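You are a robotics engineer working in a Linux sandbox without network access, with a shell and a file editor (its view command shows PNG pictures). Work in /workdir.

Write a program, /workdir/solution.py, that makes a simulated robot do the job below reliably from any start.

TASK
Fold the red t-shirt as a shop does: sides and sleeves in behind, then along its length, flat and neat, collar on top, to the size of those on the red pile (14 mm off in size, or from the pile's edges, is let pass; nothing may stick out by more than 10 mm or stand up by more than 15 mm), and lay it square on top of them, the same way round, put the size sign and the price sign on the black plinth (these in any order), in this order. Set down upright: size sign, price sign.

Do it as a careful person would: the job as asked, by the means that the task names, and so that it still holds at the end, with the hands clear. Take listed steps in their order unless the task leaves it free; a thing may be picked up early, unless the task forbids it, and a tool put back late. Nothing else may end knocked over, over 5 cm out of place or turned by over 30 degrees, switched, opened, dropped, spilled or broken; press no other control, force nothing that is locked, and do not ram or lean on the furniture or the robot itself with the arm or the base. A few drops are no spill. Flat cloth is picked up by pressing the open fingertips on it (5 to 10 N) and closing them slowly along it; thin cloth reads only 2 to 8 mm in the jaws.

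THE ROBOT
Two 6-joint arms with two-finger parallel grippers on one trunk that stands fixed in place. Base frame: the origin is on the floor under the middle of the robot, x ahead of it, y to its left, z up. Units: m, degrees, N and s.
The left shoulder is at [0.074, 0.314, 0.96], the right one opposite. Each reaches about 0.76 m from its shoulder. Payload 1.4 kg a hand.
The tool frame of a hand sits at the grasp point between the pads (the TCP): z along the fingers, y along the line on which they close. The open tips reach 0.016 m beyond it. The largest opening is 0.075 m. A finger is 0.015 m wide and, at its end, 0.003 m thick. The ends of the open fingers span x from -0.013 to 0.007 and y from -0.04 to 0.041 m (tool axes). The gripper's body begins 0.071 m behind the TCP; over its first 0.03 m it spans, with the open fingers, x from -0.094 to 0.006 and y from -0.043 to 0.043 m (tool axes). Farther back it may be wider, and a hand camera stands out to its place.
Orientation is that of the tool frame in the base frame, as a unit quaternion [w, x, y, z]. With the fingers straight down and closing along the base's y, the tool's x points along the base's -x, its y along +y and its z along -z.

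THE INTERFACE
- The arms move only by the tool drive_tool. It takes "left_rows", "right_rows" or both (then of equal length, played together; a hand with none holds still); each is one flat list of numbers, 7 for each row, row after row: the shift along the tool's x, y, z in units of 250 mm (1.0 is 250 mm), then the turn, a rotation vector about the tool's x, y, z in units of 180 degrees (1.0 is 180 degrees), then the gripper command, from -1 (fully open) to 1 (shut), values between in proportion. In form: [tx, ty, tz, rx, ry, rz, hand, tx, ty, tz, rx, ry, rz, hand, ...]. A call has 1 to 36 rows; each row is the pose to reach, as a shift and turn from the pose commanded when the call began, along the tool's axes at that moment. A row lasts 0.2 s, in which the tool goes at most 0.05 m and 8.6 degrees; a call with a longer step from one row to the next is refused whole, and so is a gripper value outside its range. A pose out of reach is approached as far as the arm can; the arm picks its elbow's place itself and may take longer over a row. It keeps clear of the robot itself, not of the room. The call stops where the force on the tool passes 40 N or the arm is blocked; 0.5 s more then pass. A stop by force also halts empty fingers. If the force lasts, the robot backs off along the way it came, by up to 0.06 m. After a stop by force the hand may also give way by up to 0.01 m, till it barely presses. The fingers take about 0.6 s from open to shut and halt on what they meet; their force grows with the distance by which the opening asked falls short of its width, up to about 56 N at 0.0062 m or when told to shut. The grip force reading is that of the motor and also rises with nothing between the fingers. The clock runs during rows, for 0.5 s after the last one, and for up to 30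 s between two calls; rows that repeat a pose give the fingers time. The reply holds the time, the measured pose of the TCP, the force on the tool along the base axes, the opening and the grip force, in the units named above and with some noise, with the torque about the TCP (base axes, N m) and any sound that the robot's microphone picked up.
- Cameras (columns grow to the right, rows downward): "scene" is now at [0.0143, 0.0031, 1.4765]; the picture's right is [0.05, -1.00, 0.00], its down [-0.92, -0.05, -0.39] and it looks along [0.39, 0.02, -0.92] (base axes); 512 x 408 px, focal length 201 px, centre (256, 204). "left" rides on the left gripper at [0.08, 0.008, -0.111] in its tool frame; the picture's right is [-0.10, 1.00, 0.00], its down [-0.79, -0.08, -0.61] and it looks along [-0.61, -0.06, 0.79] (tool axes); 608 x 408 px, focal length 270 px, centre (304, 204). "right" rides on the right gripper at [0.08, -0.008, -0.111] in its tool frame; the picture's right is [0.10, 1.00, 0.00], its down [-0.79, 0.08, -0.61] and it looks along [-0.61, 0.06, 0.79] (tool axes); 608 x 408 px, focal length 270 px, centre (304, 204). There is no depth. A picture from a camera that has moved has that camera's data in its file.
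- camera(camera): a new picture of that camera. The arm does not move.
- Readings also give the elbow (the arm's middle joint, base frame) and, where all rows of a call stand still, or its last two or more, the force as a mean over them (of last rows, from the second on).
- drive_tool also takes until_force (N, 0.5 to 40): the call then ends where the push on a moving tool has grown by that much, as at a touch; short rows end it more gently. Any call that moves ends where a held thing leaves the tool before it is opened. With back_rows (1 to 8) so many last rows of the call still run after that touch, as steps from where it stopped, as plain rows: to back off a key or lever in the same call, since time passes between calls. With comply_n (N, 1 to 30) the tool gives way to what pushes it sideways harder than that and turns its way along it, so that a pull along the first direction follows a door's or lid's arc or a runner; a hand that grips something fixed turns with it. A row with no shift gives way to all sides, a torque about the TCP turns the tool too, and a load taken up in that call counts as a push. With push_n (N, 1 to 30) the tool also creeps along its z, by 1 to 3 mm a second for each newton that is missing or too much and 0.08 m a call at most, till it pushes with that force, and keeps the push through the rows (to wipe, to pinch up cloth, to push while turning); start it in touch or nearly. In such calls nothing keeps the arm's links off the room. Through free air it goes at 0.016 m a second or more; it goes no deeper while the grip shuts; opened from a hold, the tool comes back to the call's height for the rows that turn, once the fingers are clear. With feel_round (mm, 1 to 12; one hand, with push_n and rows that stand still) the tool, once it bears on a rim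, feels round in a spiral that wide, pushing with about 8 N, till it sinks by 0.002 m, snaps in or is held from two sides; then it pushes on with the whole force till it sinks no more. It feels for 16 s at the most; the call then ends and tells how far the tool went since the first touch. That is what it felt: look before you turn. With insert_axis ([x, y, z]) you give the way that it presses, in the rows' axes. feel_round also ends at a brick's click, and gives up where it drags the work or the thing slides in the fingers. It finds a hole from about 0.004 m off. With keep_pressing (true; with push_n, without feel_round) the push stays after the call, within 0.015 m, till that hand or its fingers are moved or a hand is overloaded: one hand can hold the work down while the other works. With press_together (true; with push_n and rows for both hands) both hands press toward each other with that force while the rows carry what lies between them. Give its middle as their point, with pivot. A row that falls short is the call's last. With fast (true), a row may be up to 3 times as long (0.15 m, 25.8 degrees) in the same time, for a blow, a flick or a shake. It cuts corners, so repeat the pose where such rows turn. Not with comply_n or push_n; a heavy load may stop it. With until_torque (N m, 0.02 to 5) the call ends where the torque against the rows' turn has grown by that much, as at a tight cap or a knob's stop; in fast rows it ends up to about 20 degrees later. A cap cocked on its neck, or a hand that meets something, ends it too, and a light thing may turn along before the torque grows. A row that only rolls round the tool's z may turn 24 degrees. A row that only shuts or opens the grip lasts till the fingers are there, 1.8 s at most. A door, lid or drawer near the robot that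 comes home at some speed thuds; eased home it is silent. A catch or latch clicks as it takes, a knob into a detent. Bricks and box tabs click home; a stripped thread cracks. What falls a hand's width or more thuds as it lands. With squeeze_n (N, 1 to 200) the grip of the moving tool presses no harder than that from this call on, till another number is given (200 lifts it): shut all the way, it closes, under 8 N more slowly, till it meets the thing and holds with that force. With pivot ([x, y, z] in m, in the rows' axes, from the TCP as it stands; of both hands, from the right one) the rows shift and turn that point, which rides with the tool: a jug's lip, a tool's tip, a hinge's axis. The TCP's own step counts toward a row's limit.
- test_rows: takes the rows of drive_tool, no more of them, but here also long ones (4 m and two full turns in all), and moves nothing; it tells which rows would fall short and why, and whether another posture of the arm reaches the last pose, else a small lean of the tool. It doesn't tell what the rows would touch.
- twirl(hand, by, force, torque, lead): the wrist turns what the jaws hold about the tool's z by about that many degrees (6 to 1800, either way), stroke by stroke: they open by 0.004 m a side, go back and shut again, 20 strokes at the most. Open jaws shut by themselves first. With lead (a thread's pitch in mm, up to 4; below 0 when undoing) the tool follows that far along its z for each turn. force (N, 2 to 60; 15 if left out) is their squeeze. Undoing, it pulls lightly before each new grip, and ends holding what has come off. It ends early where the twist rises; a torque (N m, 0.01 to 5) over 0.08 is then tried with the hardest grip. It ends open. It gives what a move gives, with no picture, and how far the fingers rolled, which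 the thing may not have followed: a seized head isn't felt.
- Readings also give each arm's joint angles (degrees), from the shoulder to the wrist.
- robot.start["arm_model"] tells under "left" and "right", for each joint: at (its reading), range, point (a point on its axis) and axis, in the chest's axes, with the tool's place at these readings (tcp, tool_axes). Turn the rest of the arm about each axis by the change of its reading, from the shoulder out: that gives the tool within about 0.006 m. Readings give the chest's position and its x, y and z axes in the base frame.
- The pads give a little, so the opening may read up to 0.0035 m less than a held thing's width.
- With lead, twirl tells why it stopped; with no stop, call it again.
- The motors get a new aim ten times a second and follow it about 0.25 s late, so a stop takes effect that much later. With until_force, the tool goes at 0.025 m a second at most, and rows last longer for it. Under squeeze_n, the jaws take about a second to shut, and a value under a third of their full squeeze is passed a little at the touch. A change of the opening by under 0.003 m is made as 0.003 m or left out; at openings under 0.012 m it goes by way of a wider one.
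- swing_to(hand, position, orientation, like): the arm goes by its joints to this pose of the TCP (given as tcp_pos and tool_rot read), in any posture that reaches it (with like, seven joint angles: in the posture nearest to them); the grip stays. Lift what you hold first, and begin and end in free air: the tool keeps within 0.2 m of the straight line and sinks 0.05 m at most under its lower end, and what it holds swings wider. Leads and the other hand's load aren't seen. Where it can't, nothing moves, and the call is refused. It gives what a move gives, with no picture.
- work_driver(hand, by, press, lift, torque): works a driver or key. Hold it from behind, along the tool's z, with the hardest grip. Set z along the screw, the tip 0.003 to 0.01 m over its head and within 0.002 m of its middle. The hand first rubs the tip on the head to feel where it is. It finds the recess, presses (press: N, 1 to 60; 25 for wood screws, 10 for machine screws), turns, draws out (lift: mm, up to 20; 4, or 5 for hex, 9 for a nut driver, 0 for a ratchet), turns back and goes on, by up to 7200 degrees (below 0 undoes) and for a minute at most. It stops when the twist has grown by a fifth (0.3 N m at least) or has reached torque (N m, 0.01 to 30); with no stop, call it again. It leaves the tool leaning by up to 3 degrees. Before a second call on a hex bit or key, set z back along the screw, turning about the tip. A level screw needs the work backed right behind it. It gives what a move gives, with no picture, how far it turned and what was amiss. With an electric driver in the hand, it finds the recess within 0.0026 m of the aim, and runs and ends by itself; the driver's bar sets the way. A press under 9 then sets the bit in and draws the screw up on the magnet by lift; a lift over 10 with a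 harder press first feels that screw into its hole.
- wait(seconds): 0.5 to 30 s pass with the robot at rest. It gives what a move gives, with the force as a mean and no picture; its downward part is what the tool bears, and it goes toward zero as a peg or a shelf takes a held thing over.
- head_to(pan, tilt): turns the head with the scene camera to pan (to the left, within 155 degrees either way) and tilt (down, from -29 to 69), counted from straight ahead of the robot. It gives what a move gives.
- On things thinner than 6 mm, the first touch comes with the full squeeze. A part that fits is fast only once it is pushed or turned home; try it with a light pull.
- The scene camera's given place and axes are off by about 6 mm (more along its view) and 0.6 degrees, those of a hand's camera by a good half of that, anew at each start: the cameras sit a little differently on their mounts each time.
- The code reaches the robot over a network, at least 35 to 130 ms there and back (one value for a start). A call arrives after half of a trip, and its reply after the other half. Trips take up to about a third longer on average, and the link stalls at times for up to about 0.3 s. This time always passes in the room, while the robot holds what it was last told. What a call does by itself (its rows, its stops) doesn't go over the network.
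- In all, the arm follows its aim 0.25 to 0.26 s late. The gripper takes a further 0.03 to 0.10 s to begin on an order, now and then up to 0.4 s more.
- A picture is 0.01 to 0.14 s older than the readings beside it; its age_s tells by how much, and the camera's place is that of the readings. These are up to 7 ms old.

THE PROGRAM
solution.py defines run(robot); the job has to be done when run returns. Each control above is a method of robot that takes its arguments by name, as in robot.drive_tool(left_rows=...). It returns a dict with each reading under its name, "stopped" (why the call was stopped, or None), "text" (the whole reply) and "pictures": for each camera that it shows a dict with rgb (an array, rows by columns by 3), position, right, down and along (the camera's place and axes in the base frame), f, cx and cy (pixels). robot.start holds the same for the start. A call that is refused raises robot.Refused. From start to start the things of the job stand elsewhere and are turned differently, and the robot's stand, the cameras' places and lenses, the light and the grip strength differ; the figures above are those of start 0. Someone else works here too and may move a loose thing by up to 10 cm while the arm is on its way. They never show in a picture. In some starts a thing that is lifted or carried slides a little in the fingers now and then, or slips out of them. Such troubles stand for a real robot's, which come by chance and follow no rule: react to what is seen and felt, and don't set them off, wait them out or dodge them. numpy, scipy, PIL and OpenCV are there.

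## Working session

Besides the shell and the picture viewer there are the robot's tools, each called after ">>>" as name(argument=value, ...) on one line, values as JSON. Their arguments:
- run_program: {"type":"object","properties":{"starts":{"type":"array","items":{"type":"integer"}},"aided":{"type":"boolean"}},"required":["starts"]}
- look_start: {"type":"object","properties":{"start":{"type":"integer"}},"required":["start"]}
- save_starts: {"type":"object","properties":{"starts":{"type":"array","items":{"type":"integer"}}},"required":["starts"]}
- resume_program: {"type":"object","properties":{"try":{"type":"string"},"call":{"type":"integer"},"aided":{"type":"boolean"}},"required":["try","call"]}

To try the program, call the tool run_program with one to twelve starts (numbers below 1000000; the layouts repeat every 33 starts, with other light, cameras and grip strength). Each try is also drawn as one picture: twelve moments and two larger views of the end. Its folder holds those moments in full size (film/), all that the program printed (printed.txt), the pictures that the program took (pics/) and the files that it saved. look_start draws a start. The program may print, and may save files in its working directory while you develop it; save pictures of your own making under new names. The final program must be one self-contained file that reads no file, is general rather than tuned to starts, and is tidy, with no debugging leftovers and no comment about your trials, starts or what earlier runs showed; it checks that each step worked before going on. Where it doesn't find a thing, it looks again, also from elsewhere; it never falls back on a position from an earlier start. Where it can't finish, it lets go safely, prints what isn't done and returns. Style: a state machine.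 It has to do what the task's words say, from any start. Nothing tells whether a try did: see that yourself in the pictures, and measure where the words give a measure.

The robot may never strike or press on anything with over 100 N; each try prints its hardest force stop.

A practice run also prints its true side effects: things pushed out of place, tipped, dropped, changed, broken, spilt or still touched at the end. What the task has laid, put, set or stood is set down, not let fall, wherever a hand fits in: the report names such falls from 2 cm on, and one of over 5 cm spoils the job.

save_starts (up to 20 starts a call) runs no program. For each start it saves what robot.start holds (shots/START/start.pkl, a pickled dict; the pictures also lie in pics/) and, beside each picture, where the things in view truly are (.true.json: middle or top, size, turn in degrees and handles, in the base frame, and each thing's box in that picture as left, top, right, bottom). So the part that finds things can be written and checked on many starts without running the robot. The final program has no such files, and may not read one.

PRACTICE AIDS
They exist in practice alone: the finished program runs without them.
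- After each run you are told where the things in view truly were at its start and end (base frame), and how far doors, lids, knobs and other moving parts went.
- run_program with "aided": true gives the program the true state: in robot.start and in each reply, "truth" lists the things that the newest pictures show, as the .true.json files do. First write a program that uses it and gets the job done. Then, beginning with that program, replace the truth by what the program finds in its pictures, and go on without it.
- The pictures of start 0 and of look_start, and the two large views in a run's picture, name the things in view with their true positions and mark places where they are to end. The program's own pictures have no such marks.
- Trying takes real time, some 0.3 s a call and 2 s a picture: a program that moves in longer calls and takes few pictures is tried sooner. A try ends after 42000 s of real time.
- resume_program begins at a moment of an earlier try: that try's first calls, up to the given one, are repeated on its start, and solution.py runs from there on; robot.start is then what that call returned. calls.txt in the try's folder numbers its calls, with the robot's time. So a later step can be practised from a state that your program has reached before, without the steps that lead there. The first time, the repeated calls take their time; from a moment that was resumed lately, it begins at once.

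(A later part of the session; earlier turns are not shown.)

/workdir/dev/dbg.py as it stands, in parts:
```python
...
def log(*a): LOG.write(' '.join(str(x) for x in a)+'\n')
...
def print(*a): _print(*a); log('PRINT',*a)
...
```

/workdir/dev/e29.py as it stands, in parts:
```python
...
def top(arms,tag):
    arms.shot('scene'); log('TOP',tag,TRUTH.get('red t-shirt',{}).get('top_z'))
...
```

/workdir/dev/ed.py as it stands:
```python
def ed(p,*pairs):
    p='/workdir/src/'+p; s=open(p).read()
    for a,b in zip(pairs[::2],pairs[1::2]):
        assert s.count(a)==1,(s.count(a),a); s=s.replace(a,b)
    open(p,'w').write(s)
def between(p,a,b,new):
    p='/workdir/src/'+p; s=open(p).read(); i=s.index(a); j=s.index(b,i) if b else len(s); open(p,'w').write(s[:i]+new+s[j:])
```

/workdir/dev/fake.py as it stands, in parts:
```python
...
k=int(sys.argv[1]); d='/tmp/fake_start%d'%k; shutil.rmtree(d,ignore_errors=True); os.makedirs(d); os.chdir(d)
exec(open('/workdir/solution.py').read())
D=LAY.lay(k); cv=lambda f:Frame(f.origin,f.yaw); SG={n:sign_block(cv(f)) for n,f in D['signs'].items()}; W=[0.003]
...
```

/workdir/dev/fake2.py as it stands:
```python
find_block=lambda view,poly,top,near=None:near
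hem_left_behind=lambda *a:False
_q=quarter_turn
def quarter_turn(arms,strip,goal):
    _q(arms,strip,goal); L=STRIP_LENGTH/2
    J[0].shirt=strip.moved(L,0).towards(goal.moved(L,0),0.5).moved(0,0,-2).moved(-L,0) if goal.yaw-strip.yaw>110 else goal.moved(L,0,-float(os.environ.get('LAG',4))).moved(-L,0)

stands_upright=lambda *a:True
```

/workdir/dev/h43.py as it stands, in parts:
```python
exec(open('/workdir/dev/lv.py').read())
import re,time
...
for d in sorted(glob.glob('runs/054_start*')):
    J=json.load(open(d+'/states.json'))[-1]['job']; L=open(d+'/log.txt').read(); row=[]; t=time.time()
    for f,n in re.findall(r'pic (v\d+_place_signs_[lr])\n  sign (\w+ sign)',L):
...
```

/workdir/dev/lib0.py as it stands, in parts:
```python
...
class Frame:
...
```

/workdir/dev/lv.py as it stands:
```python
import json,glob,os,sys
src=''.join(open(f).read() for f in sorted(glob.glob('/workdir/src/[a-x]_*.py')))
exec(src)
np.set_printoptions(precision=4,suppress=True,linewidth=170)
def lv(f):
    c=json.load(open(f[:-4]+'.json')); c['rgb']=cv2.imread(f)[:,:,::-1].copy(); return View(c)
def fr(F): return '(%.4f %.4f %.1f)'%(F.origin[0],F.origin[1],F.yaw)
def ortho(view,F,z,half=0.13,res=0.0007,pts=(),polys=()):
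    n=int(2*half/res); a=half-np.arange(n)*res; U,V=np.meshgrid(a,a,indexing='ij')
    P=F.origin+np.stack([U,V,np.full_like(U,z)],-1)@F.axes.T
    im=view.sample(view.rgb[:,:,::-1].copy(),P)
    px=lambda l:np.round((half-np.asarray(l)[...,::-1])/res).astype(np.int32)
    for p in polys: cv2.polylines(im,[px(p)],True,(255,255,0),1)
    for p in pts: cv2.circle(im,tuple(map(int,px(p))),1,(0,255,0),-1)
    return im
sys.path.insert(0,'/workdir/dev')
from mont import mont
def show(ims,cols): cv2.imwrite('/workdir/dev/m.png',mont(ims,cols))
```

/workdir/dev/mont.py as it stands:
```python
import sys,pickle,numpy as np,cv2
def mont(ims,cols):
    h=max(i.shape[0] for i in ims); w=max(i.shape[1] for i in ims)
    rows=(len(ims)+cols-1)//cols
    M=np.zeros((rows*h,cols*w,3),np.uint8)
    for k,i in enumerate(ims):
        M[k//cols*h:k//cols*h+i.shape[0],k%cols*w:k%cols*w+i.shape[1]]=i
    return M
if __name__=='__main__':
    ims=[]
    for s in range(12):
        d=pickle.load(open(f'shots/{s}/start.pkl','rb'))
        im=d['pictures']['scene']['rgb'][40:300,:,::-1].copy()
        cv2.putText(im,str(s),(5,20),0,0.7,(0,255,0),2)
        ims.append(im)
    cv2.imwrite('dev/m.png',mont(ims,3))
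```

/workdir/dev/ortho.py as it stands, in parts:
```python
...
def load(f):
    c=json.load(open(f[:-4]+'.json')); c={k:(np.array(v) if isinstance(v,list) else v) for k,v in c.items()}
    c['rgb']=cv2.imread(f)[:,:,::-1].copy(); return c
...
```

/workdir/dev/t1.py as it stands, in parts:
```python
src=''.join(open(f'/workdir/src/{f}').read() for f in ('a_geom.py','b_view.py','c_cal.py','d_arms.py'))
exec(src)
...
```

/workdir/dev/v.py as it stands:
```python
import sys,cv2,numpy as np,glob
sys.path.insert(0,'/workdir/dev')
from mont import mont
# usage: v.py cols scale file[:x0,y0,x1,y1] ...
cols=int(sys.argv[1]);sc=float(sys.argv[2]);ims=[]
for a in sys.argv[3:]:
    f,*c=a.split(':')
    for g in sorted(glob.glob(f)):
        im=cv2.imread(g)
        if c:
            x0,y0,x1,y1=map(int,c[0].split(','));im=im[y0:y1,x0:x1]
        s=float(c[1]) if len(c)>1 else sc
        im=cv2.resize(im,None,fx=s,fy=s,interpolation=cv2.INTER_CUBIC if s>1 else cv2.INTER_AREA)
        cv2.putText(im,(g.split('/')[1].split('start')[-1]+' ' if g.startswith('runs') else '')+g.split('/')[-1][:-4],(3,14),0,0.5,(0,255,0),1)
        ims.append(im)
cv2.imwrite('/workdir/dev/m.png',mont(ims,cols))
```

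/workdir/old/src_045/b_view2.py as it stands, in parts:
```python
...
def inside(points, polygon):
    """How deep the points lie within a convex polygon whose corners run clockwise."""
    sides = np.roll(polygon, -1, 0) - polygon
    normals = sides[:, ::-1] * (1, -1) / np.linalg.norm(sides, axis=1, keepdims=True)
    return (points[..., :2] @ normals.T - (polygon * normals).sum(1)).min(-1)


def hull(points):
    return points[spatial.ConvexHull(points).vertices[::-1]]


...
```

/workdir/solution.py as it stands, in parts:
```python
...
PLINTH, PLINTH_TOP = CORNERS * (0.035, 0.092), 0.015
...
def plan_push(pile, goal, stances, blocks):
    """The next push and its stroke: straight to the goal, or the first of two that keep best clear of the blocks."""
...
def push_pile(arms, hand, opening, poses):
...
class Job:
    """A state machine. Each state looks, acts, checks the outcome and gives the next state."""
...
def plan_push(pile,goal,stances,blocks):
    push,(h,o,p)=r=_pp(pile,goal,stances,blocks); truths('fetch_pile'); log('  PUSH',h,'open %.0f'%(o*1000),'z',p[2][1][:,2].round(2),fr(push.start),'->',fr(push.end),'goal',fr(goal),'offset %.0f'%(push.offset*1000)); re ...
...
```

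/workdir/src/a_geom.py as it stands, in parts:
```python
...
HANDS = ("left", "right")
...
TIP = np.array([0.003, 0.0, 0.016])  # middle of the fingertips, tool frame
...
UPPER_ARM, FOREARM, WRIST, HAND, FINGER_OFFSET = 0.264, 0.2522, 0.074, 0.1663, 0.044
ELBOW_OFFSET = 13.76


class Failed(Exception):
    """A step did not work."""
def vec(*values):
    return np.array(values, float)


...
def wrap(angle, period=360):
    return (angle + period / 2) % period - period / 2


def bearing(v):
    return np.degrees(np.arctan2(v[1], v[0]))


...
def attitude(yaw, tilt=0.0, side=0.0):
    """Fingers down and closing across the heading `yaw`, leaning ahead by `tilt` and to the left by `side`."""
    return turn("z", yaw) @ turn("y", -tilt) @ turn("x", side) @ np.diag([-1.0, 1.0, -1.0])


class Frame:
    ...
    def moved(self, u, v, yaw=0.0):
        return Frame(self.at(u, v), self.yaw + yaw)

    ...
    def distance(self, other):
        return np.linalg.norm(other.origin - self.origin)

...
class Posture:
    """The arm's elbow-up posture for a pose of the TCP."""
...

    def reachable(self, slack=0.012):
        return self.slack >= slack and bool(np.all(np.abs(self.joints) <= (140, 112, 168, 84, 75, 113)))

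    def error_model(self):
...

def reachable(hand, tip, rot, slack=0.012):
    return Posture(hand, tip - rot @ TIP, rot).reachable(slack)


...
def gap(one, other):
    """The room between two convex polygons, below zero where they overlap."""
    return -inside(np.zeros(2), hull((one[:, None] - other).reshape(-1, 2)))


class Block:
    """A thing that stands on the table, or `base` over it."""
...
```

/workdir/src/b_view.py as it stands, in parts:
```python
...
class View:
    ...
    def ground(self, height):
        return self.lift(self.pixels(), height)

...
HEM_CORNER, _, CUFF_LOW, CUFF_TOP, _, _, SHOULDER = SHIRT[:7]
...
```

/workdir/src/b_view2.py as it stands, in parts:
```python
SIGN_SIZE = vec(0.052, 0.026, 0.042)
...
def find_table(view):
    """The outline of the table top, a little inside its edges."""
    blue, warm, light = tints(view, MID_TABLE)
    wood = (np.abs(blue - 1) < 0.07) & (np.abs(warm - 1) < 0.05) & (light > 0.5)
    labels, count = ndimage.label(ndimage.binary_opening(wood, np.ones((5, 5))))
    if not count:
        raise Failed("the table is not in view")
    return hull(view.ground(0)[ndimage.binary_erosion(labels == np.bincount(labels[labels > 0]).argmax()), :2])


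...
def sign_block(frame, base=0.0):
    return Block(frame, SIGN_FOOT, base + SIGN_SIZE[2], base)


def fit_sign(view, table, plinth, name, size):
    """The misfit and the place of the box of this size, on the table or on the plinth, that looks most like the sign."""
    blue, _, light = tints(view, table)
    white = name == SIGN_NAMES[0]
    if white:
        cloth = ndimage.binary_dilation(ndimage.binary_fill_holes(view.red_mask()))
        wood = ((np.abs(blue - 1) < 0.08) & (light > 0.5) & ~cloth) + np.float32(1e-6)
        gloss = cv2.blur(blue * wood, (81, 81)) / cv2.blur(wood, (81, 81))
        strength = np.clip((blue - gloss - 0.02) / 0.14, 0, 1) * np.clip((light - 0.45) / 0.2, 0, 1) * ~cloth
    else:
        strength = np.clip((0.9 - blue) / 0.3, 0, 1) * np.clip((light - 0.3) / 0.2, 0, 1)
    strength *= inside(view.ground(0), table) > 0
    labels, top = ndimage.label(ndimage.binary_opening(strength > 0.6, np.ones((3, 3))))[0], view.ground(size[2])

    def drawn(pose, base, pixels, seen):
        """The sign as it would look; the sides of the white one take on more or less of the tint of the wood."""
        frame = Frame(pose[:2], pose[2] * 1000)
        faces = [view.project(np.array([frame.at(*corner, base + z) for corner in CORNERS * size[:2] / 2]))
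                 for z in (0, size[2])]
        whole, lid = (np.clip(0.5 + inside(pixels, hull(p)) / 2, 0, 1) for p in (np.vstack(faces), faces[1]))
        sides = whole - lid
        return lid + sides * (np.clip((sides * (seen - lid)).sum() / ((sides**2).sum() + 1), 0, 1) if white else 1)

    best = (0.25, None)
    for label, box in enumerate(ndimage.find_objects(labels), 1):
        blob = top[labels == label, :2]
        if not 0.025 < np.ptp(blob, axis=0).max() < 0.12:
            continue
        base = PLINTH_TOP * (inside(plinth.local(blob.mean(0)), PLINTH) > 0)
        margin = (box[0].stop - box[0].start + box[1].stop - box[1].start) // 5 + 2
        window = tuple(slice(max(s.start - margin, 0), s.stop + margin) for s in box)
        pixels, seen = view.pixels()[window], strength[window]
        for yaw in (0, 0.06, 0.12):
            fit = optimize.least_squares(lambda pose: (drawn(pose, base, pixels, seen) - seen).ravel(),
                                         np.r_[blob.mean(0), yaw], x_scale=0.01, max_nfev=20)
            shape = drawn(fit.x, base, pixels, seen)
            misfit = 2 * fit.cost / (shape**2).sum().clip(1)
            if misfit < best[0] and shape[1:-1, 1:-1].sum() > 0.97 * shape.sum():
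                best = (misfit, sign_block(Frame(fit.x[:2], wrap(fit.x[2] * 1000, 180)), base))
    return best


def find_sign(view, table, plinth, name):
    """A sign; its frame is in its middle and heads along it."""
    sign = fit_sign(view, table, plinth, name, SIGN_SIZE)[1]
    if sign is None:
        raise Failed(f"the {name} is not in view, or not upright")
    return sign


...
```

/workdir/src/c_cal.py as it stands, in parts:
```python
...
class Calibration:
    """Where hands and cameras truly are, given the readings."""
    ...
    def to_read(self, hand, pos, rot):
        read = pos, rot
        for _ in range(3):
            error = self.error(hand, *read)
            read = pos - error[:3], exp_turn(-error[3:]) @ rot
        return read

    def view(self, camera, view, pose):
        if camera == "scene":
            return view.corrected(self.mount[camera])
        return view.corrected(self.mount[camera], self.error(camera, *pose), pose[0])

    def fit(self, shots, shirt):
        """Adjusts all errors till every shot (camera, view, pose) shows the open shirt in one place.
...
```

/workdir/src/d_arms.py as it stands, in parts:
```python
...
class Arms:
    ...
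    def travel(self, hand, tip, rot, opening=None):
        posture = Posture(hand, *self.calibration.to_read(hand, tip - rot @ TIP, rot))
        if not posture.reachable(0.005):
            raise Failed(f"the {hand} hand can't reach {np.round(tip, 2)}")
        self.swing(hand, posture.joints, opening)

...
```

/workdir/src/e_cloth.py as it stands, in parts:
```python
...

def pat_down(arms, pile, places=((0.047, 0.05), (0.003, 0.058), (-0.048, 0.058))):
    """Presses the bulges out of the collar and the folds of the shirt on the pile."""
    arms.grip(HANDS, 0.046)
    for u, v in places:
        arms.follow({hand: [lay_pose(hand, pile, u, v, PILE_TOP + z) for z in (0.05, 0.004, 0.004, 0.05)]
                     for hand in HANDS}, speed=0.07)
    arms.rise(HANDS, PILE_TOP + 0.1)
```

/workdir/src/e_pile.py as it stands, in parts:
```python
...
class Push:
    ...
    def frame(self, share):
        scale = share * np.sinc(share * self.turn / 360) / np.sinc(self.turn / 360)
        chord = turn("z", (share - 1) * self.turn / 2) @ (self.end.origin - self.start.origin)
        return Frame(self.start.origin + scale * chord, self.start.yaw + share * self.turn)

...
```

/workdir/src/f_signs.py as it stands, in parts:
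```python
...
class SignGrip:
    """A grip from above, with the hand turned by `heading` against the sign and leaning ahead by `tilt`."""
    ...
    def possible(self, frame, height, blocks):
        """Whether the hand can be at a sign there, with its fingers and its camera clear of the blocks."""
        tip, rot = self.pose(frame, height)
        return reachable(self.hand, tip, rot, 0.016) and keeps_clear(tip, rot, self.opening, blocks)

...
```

View /workdir/dev/m.png

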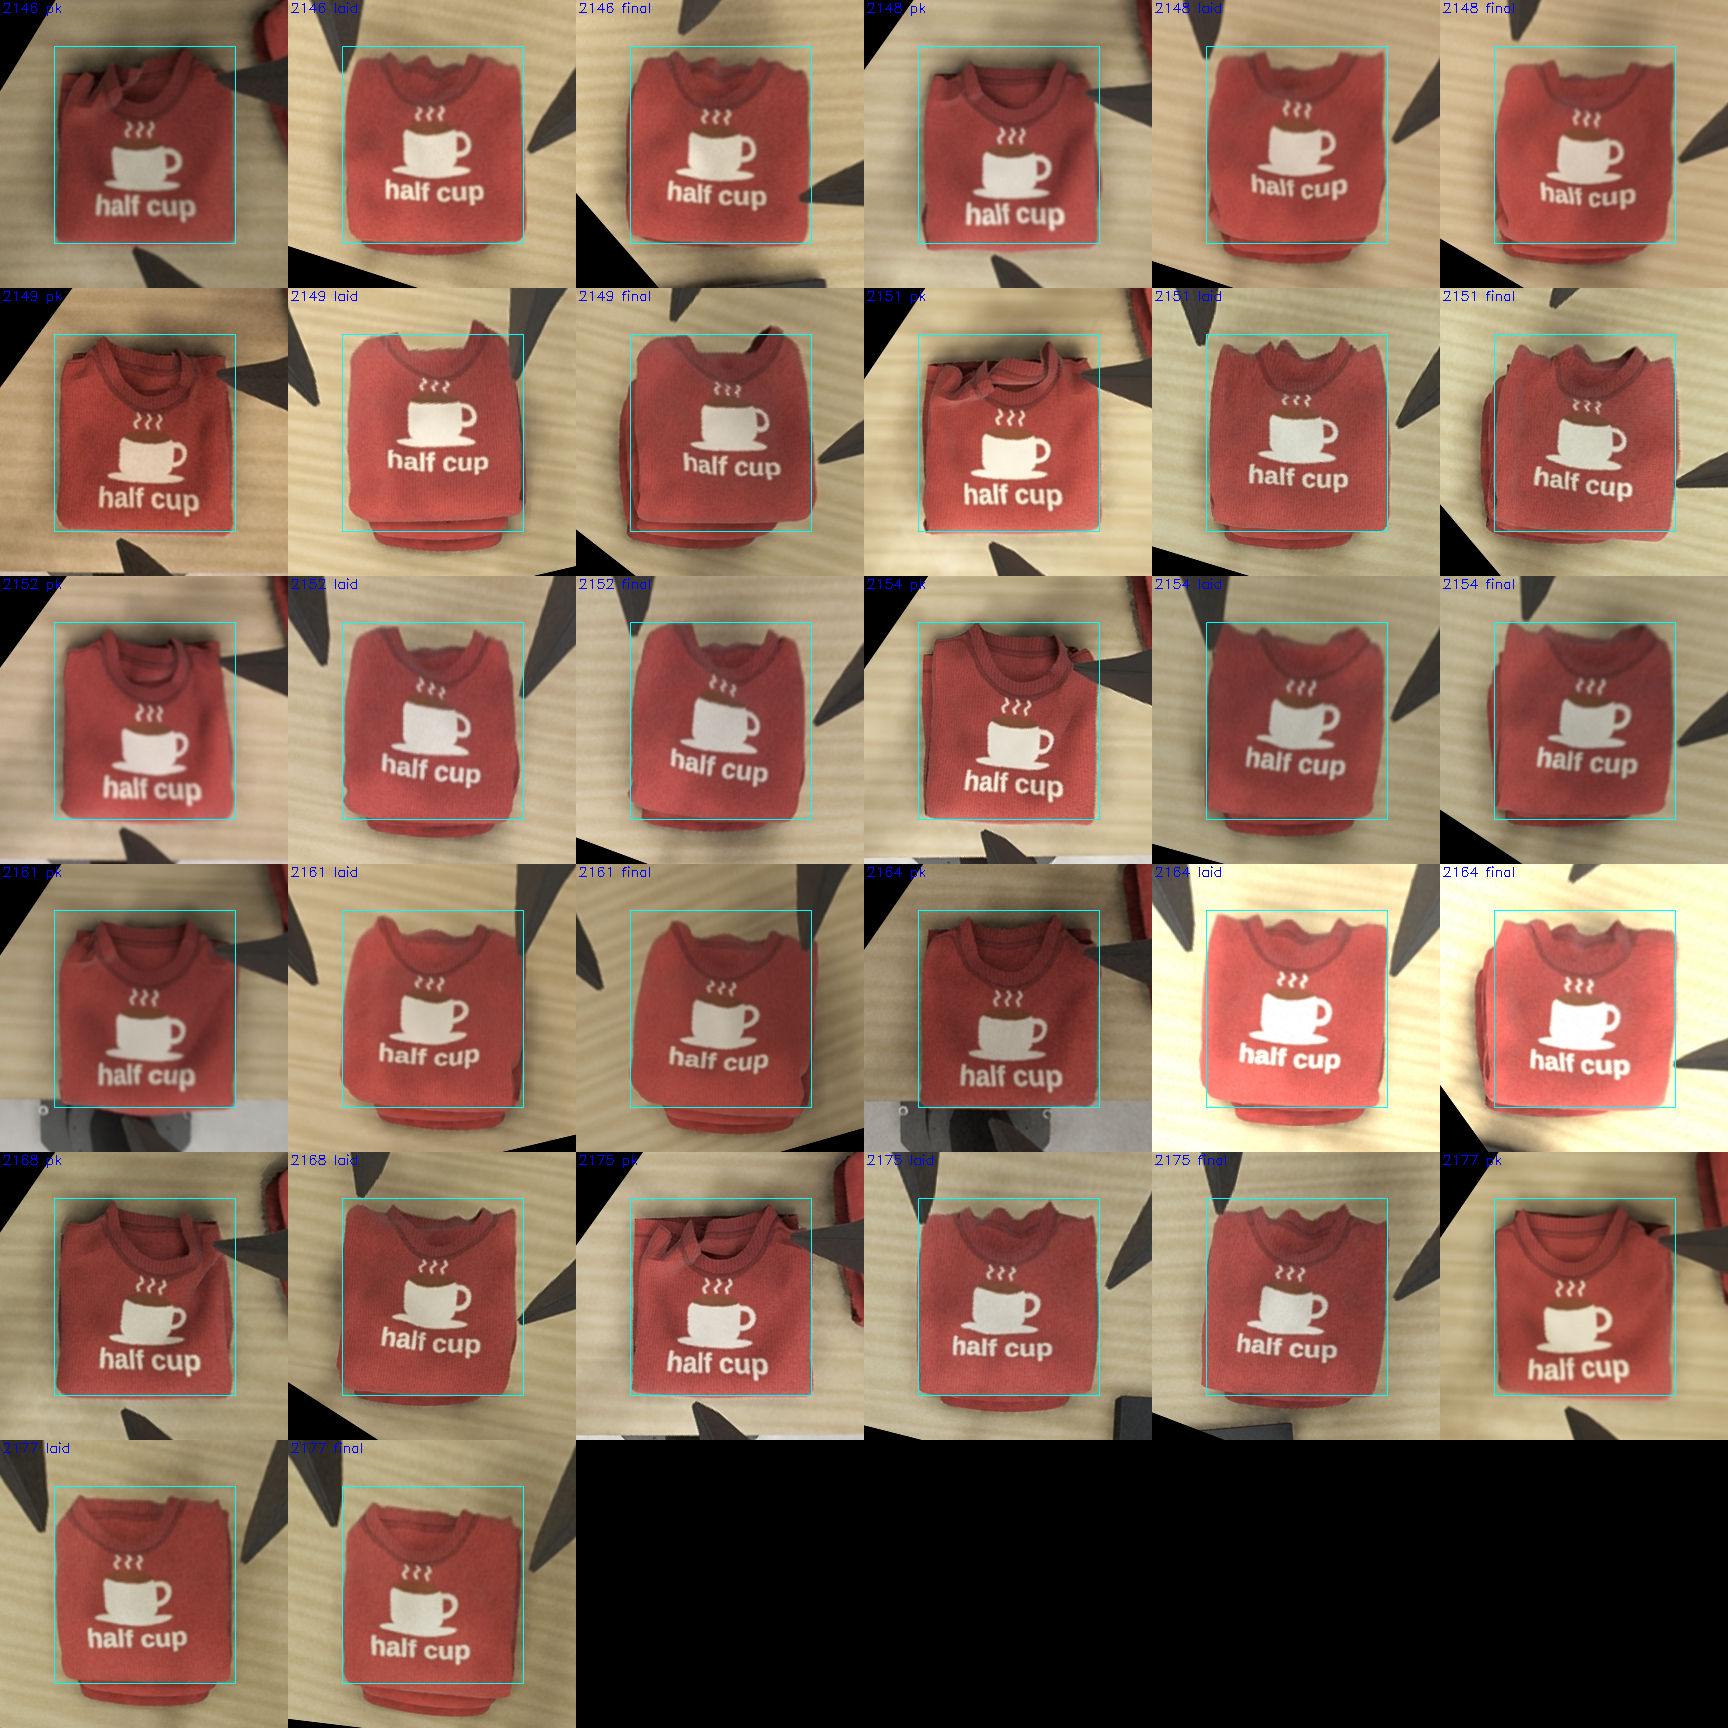

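```bash
cd /workdir; grep -E "sign|MOVE" runs/055_start2149/log.txt | grep -v "TRUE\|File\|pic\|self\." | cut -c1-140 | head -12; echo; grep -E "sign |MOVE|pic" runs/055_start2165/log.txt | grep -v "TRUE\|File\|self\." | cut -c1-140 | head -8; echo; grep -E "PUSH" runs/055_start2168/log.txt | tail -3| cut -c1-150; echo; grep -B9 -m1 "Traceback" runs/055_start2177/log.txt | cut -c1-170; f=$(ls runs/055_start2149/v*place_signs_s.png | head -4); python3 dev/v.py 4 1 $f
```

```text
  sign size sign (0.4155 0.2523 -20.7) 0.0 (array([-7., 10.]), 0)
  sign price sign (0.6350 0.3340 40.2) 0.0 (array([-8., 12.]), 0)
  sign size sign (0.4111 0.2552 -21.2) 0.0 (array([-11.,  13.]), 0)
  MOVE left heading 0 tilt 0 (0.4111 0.2552 -21.2) -> (0.4200 0.3900 0.0) 9
  sign size sign (0.4262 0.3865 0.5) 0.0 (array([-8., 10.]), 2)
  sign price sign (0.6350 0.3340 40.1) 0.0 (array([-8., 12.]), 0)
STATE place_signs call 229 t 489.6 shirt (0.4096 0.0762 0.3) pile (0.6023 -0.2690 14.0)
  sign size sign (0.4258 0.3862 -0.2) 0.0 (array([-8., 10.]), 1)
  sign price sign (0.6350 0.3339 40.2) 0.0 (array([-8., 12.]), 0)
    b=_ls(self,view,name); t=TRUTH.get(name); log('  sign',name,fr(b.frame),b.base,t and (((b.frame.origin-t['centre'])[:2]*1000).round(),ro
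<run_path>.Failed: the price sign is not in view, or not upright
PRINT place_signs: the price sign is not in view, or not upright

  pic v01_survey_s
  pic v02_survey_s
  pic v03_survey_s
  pic v04_survey_s
  pic v05_survey_s
  pic v06_clear_room_s
  sign size sign (0.4182 0.2042 -69.6) 0.0 (array([-5., -4.]), -1)
  pic v07_clear_room_s

  PUSH right open 75 z [ 0.   -0.41 -0.91] (0.4691 -0.2426 -0.6) -> (0.4673 -0.3614 -11.0) goal (0.4439 -0.4780 -21.4) offset 1
  PUSH right open 75 z [ 0.   -0.41 -0.91] (0.4692 -0.2426 -0.5) -> (0.4673 -0.3615 -11.0) goal (0.4439 -0.4780 -21.4) offset 1
  PUSH right open 75 z [ 0.   -0.41 -0.91] (0.4691 -0.2426 -0.5) -> (0.4673 -0.3614 -11.0) goal (0.4439 -0.4780 -21.4) offset 1

  TRUE fold_side shirt [0.442, 0.041, 0.744] top 0.766 own [[0.263, -0.071, 0.742], [0.281, 0.075, 0.752]] neck [0.6, 0.068, 0.742]
STATE fold_hem_corner call 83 t 136.1 shirt (0.2650 0.0586 0.5) pile (0.5092 -0.2342 12.5)
  pic v12_fold_hem_corner_s
  found (0.2636 0.0544 2.0)
  PROF fold_hem_corner L   69   72   72   74   74   76   77 | R  129  131  133  134  nan  nan  128 | W  199  204  205  209  nan  nan  206
  #85 t=140.9 r n=19 tip=[286.9 -69.7  52.7] d=[-3. -1.  3.] z=[ 0.  0. -1.] F=[1.3, 1.0, 0.1] w=29.9 gf=0.0 wall=746   
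  #86 t=142.0 r n=3 tip=[289.1 -68.9   9.8] d=[-1. -1.  2.] z=[ 0.  0. -1.] F=[-3.8, -2.6, 1.7] w=29.9 gf=0.0 wall=749   
  #87 t=143.0 r n=2 tip=[289.1 -69.1   1.9] d=[-1. -1.  3.] z=[-0.  0. -1.] F=[-2.6, -1.9, 6.8] w=29.9 gf=0.1 wall=762   
  #88 t=144.9 r n=6 tip=[286.7 -56.7   1.9] d=[-3. -3.  3.] z=[-0.01 -0.01 -1.  ] F=[-1.2, -2.2, 7.3] w=0.0 gf=37.0 wall=796   
Traceback (most recent call last):
```

View /workdir/dev/m.png

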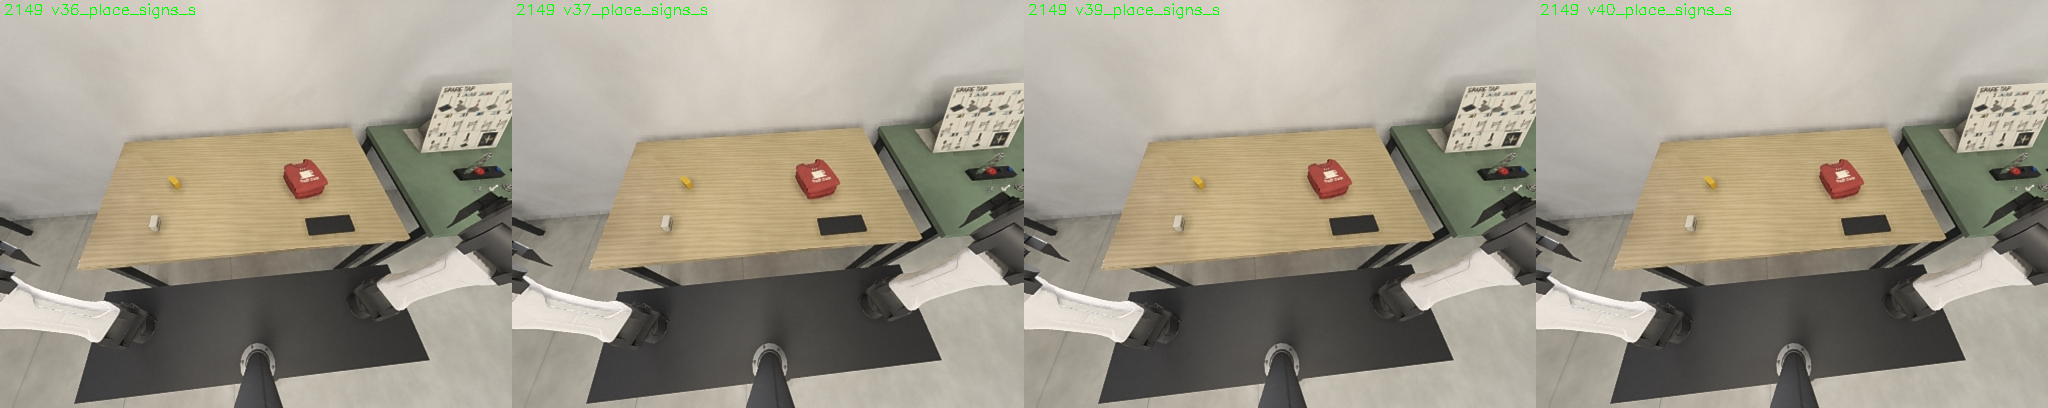

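```bash
cd /workdir; grep -B2 "v38_" runs/055_start2149/log.txt | cut -c1-170; grep -E "  sign " runs/055_start2165/log.txt | head -4 | cut -c1-100;  grep -E "  sign |MOVE" runs/054_start2132/log.txt | head -10 | cut -c1-100; python3 dev/v.py 3 1 runs/055_start2149/v38*.png runs/055_start2165/v06*.png runs/055_start2177/v1[23]*.png:150,150,330,280:3
```

```text
  sign price sign (0.6350 0.3339 40.2) 0.0 (array([-8., 12.]), 0)
  #237 t=505.6 l n=18 tip=[636.2 334.5  80.7] d=[-2. -2. -0.] z=[ 0.38  0.32 -0.87] F=[-4.6, 0.9, 0.9] w=56.4 gf=0.0 wall=3008   
  pic v38_place_signs_l
  sign size sign (0.4182 0.2042 -69.6) 0.0 (array([-5., -4.]), -1)
  sign price sign (0.5015 0.1253 -39.5) 0.0 (array([-5., -4.]), 2)
  sign size sign (0.4182 0.2043 -69.5) 0.0 (array([-5., -4.]), 0)
  sign price sign (0.5015 0.1253 -39.5) 0.0 (array([-4., -4.]), 2)
  sign size sign (0.4209 0.2063 -71.4) 0.0 (array([-2., -2.]), -2)
  sign price sign (0.5044 0.1250 -40.3) 0.0 (array([-2., -4.]), 2)
  sign size sign (0.4233 0.2057 -69.9) 0.0 (array([ 0., -2.]), -1)
  MOVE left heading 0 tilt 0 (0.4233 0.2057 -69.9) -> (0.4200 0.3900 0.0) 13
  sign size sign (0.4154 0.3906 1.9) 0.0 (array([-3., -2.]), 1)
  sign price sign (0.5044 0.1251 -40.4) 0.0 (array([-2., -4.]), 2)
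  sign price sign (0.5055 0.1250 -43.5) 0.0 (array([-0., -4.]), -2)
  MOVE left heading 0 tilt 5 (0.5055 0.1250 -43.5) -> (0.5400 0.3900 0.0) 15
  sign size sign (0.4155 0.3907 1.8) 0.0 (array([-2., -2.]), 1)
  sign price sign (0.5379 0.3902 5.7) 0.0 (array([-0., -3.]), 6)
```

View /workdir/dev/m.png

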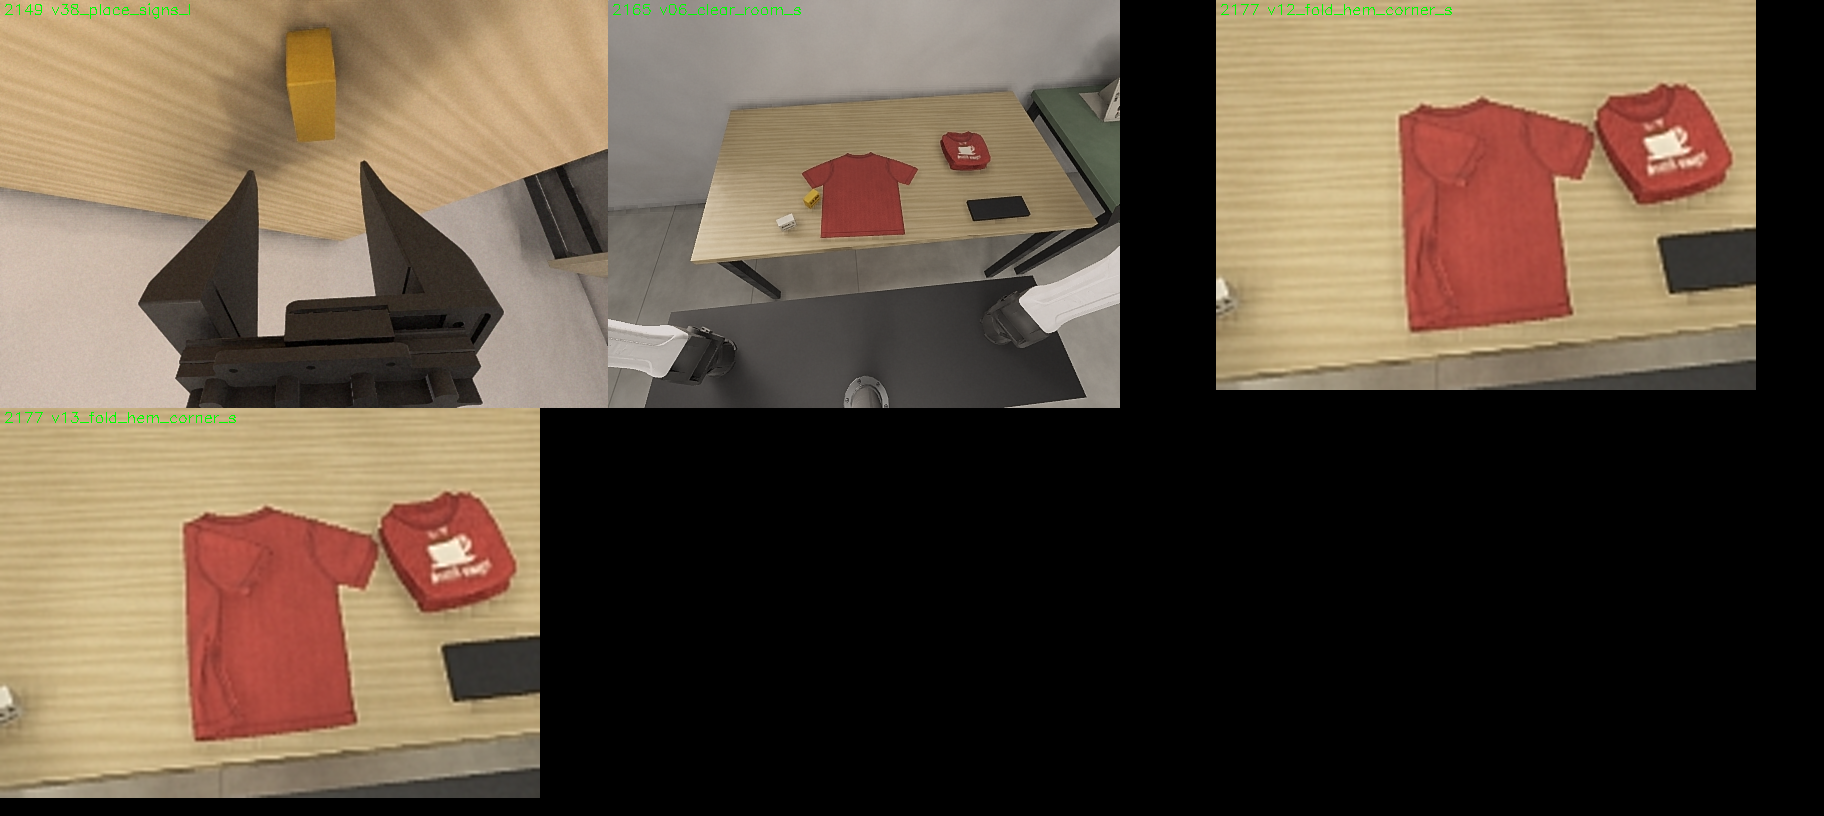

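```bash
cd /workdir; cat > dev/h44.py <<'E'
exec(open('/workdir/dev/lv.py').read())
def dec(x): return Frame(x['F'][:2],x['F'][2]) if 'F' in x else np.array(x['A'])
s=open('src/b_view2.py').read(); s=s[s.index('def fit_sign'):s.index('def find_sign')]
exec(s.replace("        if not 0.025 <","        print('blob',len(blob),np.ptp(blob,axis=0))\n        if not 0.025 <").replace("            if misfit <","            print(misfit,fit.x,shape[1:-1, 1:-1].sum()/shape.sum())\n            if misfit <").replace("    def drawn","    cv2.imwrite('dev/m.png',strength*255)\n    def drawn"))
d='runs/055_start2149'; J=json.load(open(d+'/states.json'))[-1]['job']
print(fit_sign(lv(d+'/v38_place_signs_l.png'),dec(J['table']),dec(J['plinth']),'price sign',SIGN_SIZE))
d='runs/055_start2165'; J=json.load(open(d+'/states.json'))[-1]['job']
a=sign_block(Frame((0.4182,0.2042),-69.6)); b=sign_block(Frame((0.5015,0.1253),-39.5)); table=dec(J['table']); print(table.round(3))
print([(h,t) for h in (0,90,180,270) for t in (0,20,45) if SignGrip('left',h,t).possible(a.frame,0,[b])])
E
python3 dev/h44.py
```

```text
blob 5029 [0.0719 0.0651]
0.3946097474781576 [0.6274 0.3353 0.0259] 0.9999288189999731
0.25614499330333945 [0.6287 0.3363 0.0421] 1.0
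0.6110506304111929 [0.6267 0.3337 0.117 ] 0.9999999999999998
(0.25, None)
[[ 0.897 -0.802]
 [ 0.819 -0.804]
 [ 0.518 -0.803]
 [ 0.347 -0.802]
 [ 0.33  -0.791]
 [ 0.326 -0.786]
 [ 0.324 -0.777]
 [ 0.322 -0.675]
 [ 0.315  0.231]
 [ 0.317  0.283]
 [ 0.319  0.304]
 [ 0.475  0.397]
 [ 0.62   0.476]
 [ 0.657  0.484]
 [ 0.691  0.487]
 [ 0.84   0.49 ]
 [ 1.     0.49 ]
 [ 1.013  0.484]
 [ 1.014  0.427]
 [ 1.017  0.309]
 [ 1.018  0.18 ]
 [ 1.021 -0.087]
 [ 1.023 -0.366]
 [ 1.026 -0.728]
 [ 1.019 -0.798]]
[(0, 0), (0, 20), (0, 45), (90, 0), (90, 20), (90, 45)][ WARN:0@0.565] global loadsave.cpp:1063 imwrite_ Unsupported depth image for selected encoder is fallbacked to CV_8U.
```

View /workdir/dev/m.png

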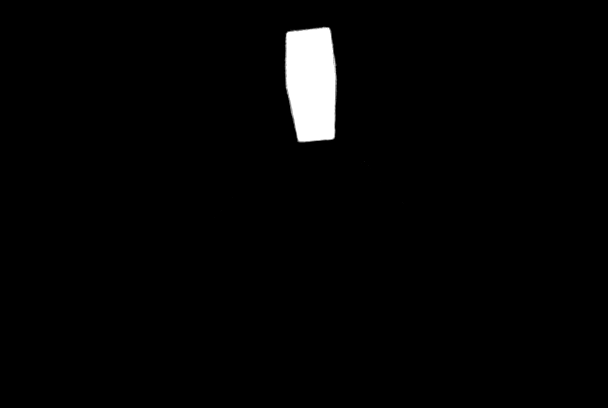

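```bash
cd /workdir; python3 - <<'E'
exec(open('/workdir/dev/ed.py').read())
ed('b_view2.py','''    return hull(view.ground(0)[ndimage.binary_erosion(labels == np.bincount(labels[labels > 0]).argmax()), :2])
''','''    top = ndimage.binary_erosion(labels == np.bincount(labels[labels > 0]).argmax())
    return hull(cv2.boxPoints(cv2.minAreaRect(view.ground(0)[top, :2].astype(np.float32))).astype(float))
''','''    labels, top = ndimage.label(ndimage.binary_opening(strength > 0.6, np.ones((3, 3))))[0], view.ground(size[2])
''','''    labels, _ = ndimage.label(ndimage.binary_opening(strength > 0.6, np.ones((3, 3))))
    places = view.ground(0.6 * size[2])
''','blob = top[labels == label, :2]','blob = places[labels == label, :2]',
'.max() < 0.12:','.max() < 0.15:',
'''        window = tuple(slice(max(s.start - margin, 0), s.stop + margin) for s in box)
        pixels, seen = view.pixels()[window], strength[window]
''','''        step = margin // 8 + 1
        window = tuple(slice(max(s.start - margin, 0), s.stop + margin, step) for s in box)
        pixels, seen = view.pixels()[window], cv2.blur(strength, (2 * step - 1,) * 2)[window]
''',
'''        whole, lid = (np.clip(0.5 + inside(pixels, hull(p)) / 2, 0, 1) for p in (np.vstack(faces), faces[1]))
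''','''        blur = 2 * (pixels[0, 1, 0] - pixels[0, 0, 0])
        whole, lid = (np.clip(0.5 + inside(pixels, hull(p)) / blur, 0, 1) for p in (np.vstack(faces), faces[1]))
''','max_nfev=20','max_nfev=40')
E
cat > dev/h45.py <<'E'
exec(open('/workdir/dev/lv.py').read())
import re,time
def dec(x): return Frame(x['F'][:2],x['F'][2]) if 'F' in x else np.array(x['A'])
T=[];M={};t=time.time()
for d in sorted(glob.glob('runs/0[45]?_start*')):
    if not os.path.exists(d+'/states.json') or not os.path.exists(d+'/v03_survey_s.png'): continue
    J=json.load(open(d+'/states.json'))[-1]['job']; L=open(d+'/log.txt').read()
    tb=find_table(lv(d+'/v03_survey_s.png')); T.append((*tb.min(0),*tb.max(0),wrap(bearing(tb[1]-tb[0]),90)))
    if not J.get('plinth') or d<'runs/049': continue
    for f,n,x,y,a in re.findall(r'pic (v\d+_\w+_[lrs])\n  sign (\w+ sign) \((\S+) (\S+) (\S+)\)',L)+([('v38_place_signs_l','price sign',.635,.334,40)] if '2149' in d else []):
        if f[-1]=='s' and int(f[1:3])%3: continue
        m,b=fit_sign(lv(d+'/'+f+'.png'),tb,dec(J['plinth']),n,SIGN_SIZE)
        M.setdefault((n,f[-1]=='s'),[]).append(m)
        if b is None or b.frame.distance(Frame((float(x),float(y)),0))>0.003 or m>0.12: print(d,f,n,round(m,3),b and fr(b.frame),x,y,a)
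print(len(T),np.percentile(T,(0,5,50,95,100),axis=0).round(3))
for k,m in M.items(): print(k,len(m),np.percentile(m,(50,95,100)))
print(time.time()-t)
E
python3 dev/h45.py
```

```text
runs/049_start2056 v08_clear_room_l price sign 0.006 (0.6025 0.2033 -84.2) 0.5992 0.2029 -66.0
runs/050_start2086 v08_clear_room_l size sign 0.144 (0.3608 0.2645 30.1) 0.3600 0.2639 30.5
runs/055_start2149 v38_place_signs_l price sign 0.007 (0.6375 0.3439 40.2) 0.635 0.334 40
58 [[ 0.171 -0.819  0.871  0.488 -0.644]
 [ 0.177 -0.8    0.875  0.493 -0.57 ]
 [ 0.267 -0.704  0.971  0.589 -0.082]
 [ 0.316 -0.605  1.019  0.691  0.431]
 [ 0.319 -0.601  1.027  0.695  0.7  ]]
('size sign', True) 160 [0.041  0.0834 0.1076]
('size sign', False) 83 [0.0066 0.0127 0.1443]
('price sign', False) 84 [0.0064 0.0166 0.0312]
('price sign', True) 30 [0.0173 0.0464 0.0618]
103.05584216117859
```

```bash
cd /workdir; python3 - <<'E'
exec(open('/workdir/dev/lv.py').read())
import pickle
s=pickle.load(open('shots/0/start.pkl','rb'))
for h in HANDS: print([ (j['at'],j['range']) for j in (s['arm_model'][h]['joints'] if 'joints' in s['arm_model'][h] else s['arm_model'][h])][:7] if isinstance(s['arm_model'][h],(list,)) or 'joints' in s['arm_model'][h] else s['arm_model'][h])
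def dec(x):
    if isinstance(x,list): return [dec(v) for v in x]
    if isinstance(x,dict): return Frame(x['F'][:2],x['F'][2]) if 'F' in x else np.array(x['A']) if 'A' in x else {k:dec(v) for k,v in x['D'].items()}
    return x
D=[]
for f in glob.glob('runs/05[045]_start*/states.json'):
    c=Calibration(); c.__dict__.update(dec(json.load(open(f))[-1]['cal']))
    r=attitude(90,-24); t=vec(.47,-.14,.805); p=t-r@TIP
    a,b=Posture('right',p,r),Posture('right',*c.to_read('right',p,r)); D.append(np.r_[b.joints-a.joints,(b.slack-a.slack)*1000])
    if '2168' in f: print(a.joints,a.slack,b.joints,b.slack)
print(np.percentile(D,(0,10,50,90,100),axis=0).round(1))
E
```

```text
{'at': [-45.27, 24.17, 0.0, 81.33, 74.24, 90.44, -45.1], 'range': [[-148.0, 173.0], [-88.0, 118.0], [0.0, 0.0], [2.0, 175.0], [-88.0, 88.0], [2.0, 178.0], [-118.0, 118.0]], 'point': [[0.06, 0.3, -0.0409], [0.0741, 0.3142, 0.0], [0.0741, 0.3142, 0.0], [0.1502, 0.391, 0.2409], [0.3276, 0.5701, 0.2332], [0.3556, 0.5985, 0.1594], [0.3277, 0.5707, 0.1239]], 'axis': [[0.0, 0.0, -1.0], [-0.7105, 0.7037, 0.0], [0.0, 0.0, 0.0], [-0.7105, 0.7037, 0.0], [-0.7105, 0.7037, 0.0], [0.7037, 0.7105, 0.0046], [0.0022, -0.0087, 1.0]], 'slides': [False, False, False, False, False, False, False], 'tcp': [0.2834, 0.5717, -0.007], 'tool_axes': [[-1.0, -0.0031, 0.0022], [-0.0031, 1.0, 0.0087], [-0.0022, 0.0087, -1.0]]}
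{'at': [45.65, 20.39, 0.0, 86.65, 72.72, 89.74, 45.58], 'range': [[-148.0, 173.0], [-88.0, 118.0], [0.0, 0.0], [2.0, 175.0], [-88.0, 88.0], [2.0, 178.0], [-118.0, 118.0]], 'point': [[0.06, -0.3, -0.0409], [0.074, -0.2857, 0.0], [0.074, -0.2857, 0.0], [0.1383, -0.2199, 0.2475], [0.3143, -0.0398, 0.233], [0.3421, -0.0114, 0.1592], [0.3145, -0.0394, 0.1237]], 'axis': [[0.0, 0.0, 1.0], [-0.7151, 0.699, 0.0], [0.0, 0.0, 0.0], [-0.7151, 0.699, 0.0], [-0.7151, 0.699, 0.0], [-0.699, -0.7151, -0.0043], [-0.0003, 0.0063, -1.0]], 'slides': [False, False, False, False, False, False, False], 'tcp': [0.2705, -0.0386, -0.0073], 'tool_axes': [[-1.0, -0.0012, 0.0003], [-0.0012, 1.0, 0.0063], [-0.0003, 0.0063, -1.0]]}
[ 34.0515  67.241   45.2091  81.5484 -19.6939 -53.507 ] 0.019308125972623102 [ 33.3977  68.7785  41.6966  87.8677 -20.1546 -53.9048] 0.015256192351624454
[[-1.4 -1.2 -4.6 -4.6 -1.4 -3.1 -5.2]
 [-0.8 -0.9 -3.5 -2.9 -1.2 -2.6 -4. ]
 [-0.1  0.1 -0.6 -0.5  0.2  0.2 -0.7]
 [ 1.1  1.5  0.7  3.9  2.5  2.9  0.9]
 [ 1.7  2.3  1.6  6.3  3.3  3.5  2. ]]
```

```bash
cd /workdir; python3 - <<'E'
exec(open('/workdir/dev/ed.py').read())
ed('a_geom.py','''    def reachable(self, slack=0.012):
        return self.slack >= slack and bool(np.all(np.abs(self.joints) <= (140, 112, 168, 84, 75, 113)))
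''','''    def reachable(self, slack, ranges=SAFE_RANGES):
        return self.slack >= slack and bool(np.all(np.abs(self.joints) <= ranges))
''','''ELBOW_OFFSET = 13.76
''','''ELBOW_OFFSET = 13.76
JOINT_RANGES = (147, 117, 174, 88, 87, 118)
SAFE_RANGES = (140, 112, 168, 81, 75, 113)  # these leave room for what the calibration adds
''','def reachable(hand, tip, rot, slack=0.012)','def reachable(hand, tip, rot, slack)')
ed('d_arms.py' if 'posture.reachable(0.005)' in open('src/d_arms.py').read() else 'c_cal.py','posture.reachable(0.005)','posture.reachable(0.005, JOINT_RANGES)')
ed('e_cloth.py','places=((0.047, 0.05), (0.003, 0.058), (-0.048, 0.058))','places=((0.047, 0.05), (0.003, 0.058), (-0.048, 0.058), (-0.022, 0.05))')
E
cat dev/lay.py | head -30; cat >> dev/fake2.py <<'E'
if k>=33:
    rng=np.random.default_rng(k); off=rng.normal(0,1,2)*(0.01,0.005)
    mv=lambda f,s=0.002,a=1.5:Frame(f.origin[:2]+off+rng.normal(0,s,2),f.yaw+rng.normal(0,a))
    for n in ('shirt','pile','plinth'): D[n]=mv(D[n])
    D['edge']+=off[0]; SG={n:sign_block(mv(b.frame)) for n,b in SG.items()}
    _sv=Job.survey
    def survey(self):
        fs=sorted(glob.glob('/workdir/runs/05[045]_start*/states.json')); self.arms.calibration.__dict__.update(dec(json.load(open(fs[rng.integers(len(fs))]))[-1]['cal']))
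        r=_sv(self); y=D['plinth'].origin[1]; self.table=np.array([(self.edge,y+0.985),(self.edge+0.7,y+0.985),(self.edge+0.7,y-0.31),(self.edge,y-0.31)]); return r
    Job.survey=survey
    def slide_pile(self,goal,stances):
        push,stroke=plan_push(self.pile,goal,stances,[Block(self.plinth,PLINTH,PLINTH_TOP)]); push_pile(self.arms,*stroke)
        lean=abs(stroke[2][2][1][0,2]); self.pile=push.end.moved(rng.normal(0.018*lean,0.007),rng.normal(0,0.003),rng.normal(0,5))
    Job.slide_pile=slide_pile
    when=[rng.integers(0,8)]
    _bs=Job.bring_sign
    def bring_sign(self,hand,name,signs,goals):
        when[0]-=1
        while when[0]==-1:
            a=rng.uniform(0,7); b=sign_block(Frame(SG[name].frame.origin[:2]+rng.uniform(0.03,0.1)*vec(np.cos(a),np.sin(a)),SG[name].frame.yaw+rng.uniform(-30,30)))
            if inside(b.outline,self.table).min()>0.015 and all(gap(b.outline,o.outline)>0.02 for n,o in SG.items() if n!=name): SG[name]=b; log('  MOVED',fr(b.frame)); break
        return _bs(self,hand,name,signs,goals)
    Job.bring_sign=bring_sign
E
cat > dev/fz.sh <<'E'
#!/bin/sh
# fuzzed dry runs: dev/fz.sh first last
cd /workdir; dev/b.sh >/dev/null; cp solution.py /tmp/fz_solution.py
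seq $1 $2 | SOL=/tmp/fz_solution.py OMP_NUM_THREADS=1 OPENBLAS_NUM_THREADS=1 xargs -P2 -I{} sh -c 'python3 dev/fake.py {} 1 2>&1 | uniq | cut -c1-130 | tr "\n" ";" > /tmp/fz_{}.txt'
for k in $(seq $1 $2); do grep -vE "^The job is done.;[0-9]+ END t [0-9.]+;$" /tmp/fz_$k.txt; done; true
E
chmod +x dev/fz.sh; sed -i "s#exec(open('/workdir/solution.py').read())#exec(open(os.environ.get('SOL','/workdir/solution.py')).read())#" dev/fake.py; nproc; time dev/fz.sh 33 131
```

```text
exec(open('/workdir/dev/lv.py').read())
from piles import things
def lay(k):
    th=things(k%33); d={}
    t=[t for t in th if t['name']=='red t-shirt'][0]; c=np.array(t['own_corners']); h=(c[0]+c[1])/2
    d['shirt']=Frame(h[:2]+(0.01,0),bearing(np.array(t['neck'])[:2]-h[:2]))
    p=([t for t in th if 'folded' in t['name'] or 'pile' in t['name']] or [dict(centre=[0.55,-0.5,0],yaw=-90)])[-1]; c=np.array(p.get('centre',p.get('top')))
    d['pile']=Frame(c[:2]+(0.01,0),wrap(p['yaw']+90))
    pl=[t for t in th if 'plinth' in t['name']][0]; d['plinth']=Frame(np.array(pl['top'][:2])+(0.01,0),0); d['edge']=pl['top'][0]-0.09+0.01
    d['signs']={}
    for n in SIGN_NAMES:
        s=[t for t in th if n in t['name']]
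        if s: d['signs'][n]=Frame(np.array(s[0].get('centre',s[0].get('top'))[:2])+(0.01,0),s[0]['yaw'])
    return d
if __name__=='__main__':
  for k in range(33):
    try: d=lay(k)
    except Exception as e: print(k,e); continue
    f=lambda F:'(%.2f %.2f %3.0f)'%(F.origin[0],F.origin[1],F.yaw)
    left=d['pile'].world(CORNERS*(0.089,0.0815))[:,1].max()
    print('%2d edge %.3f'%(k,d['edge']),'shirt',f(d['shirt']),'pile',f(d['pile']),'left %.2f'%left,'plinth %.2f'%(d['plinth'].origin[1]+0.092),*[f(s) for s in d['signs'].values()])
2
Not done: standing the signs on the plinth, sliding the pile back;74 END t 640.7;
real	8m54.779s
user	17m20.993s
sys	0m9.244s
```

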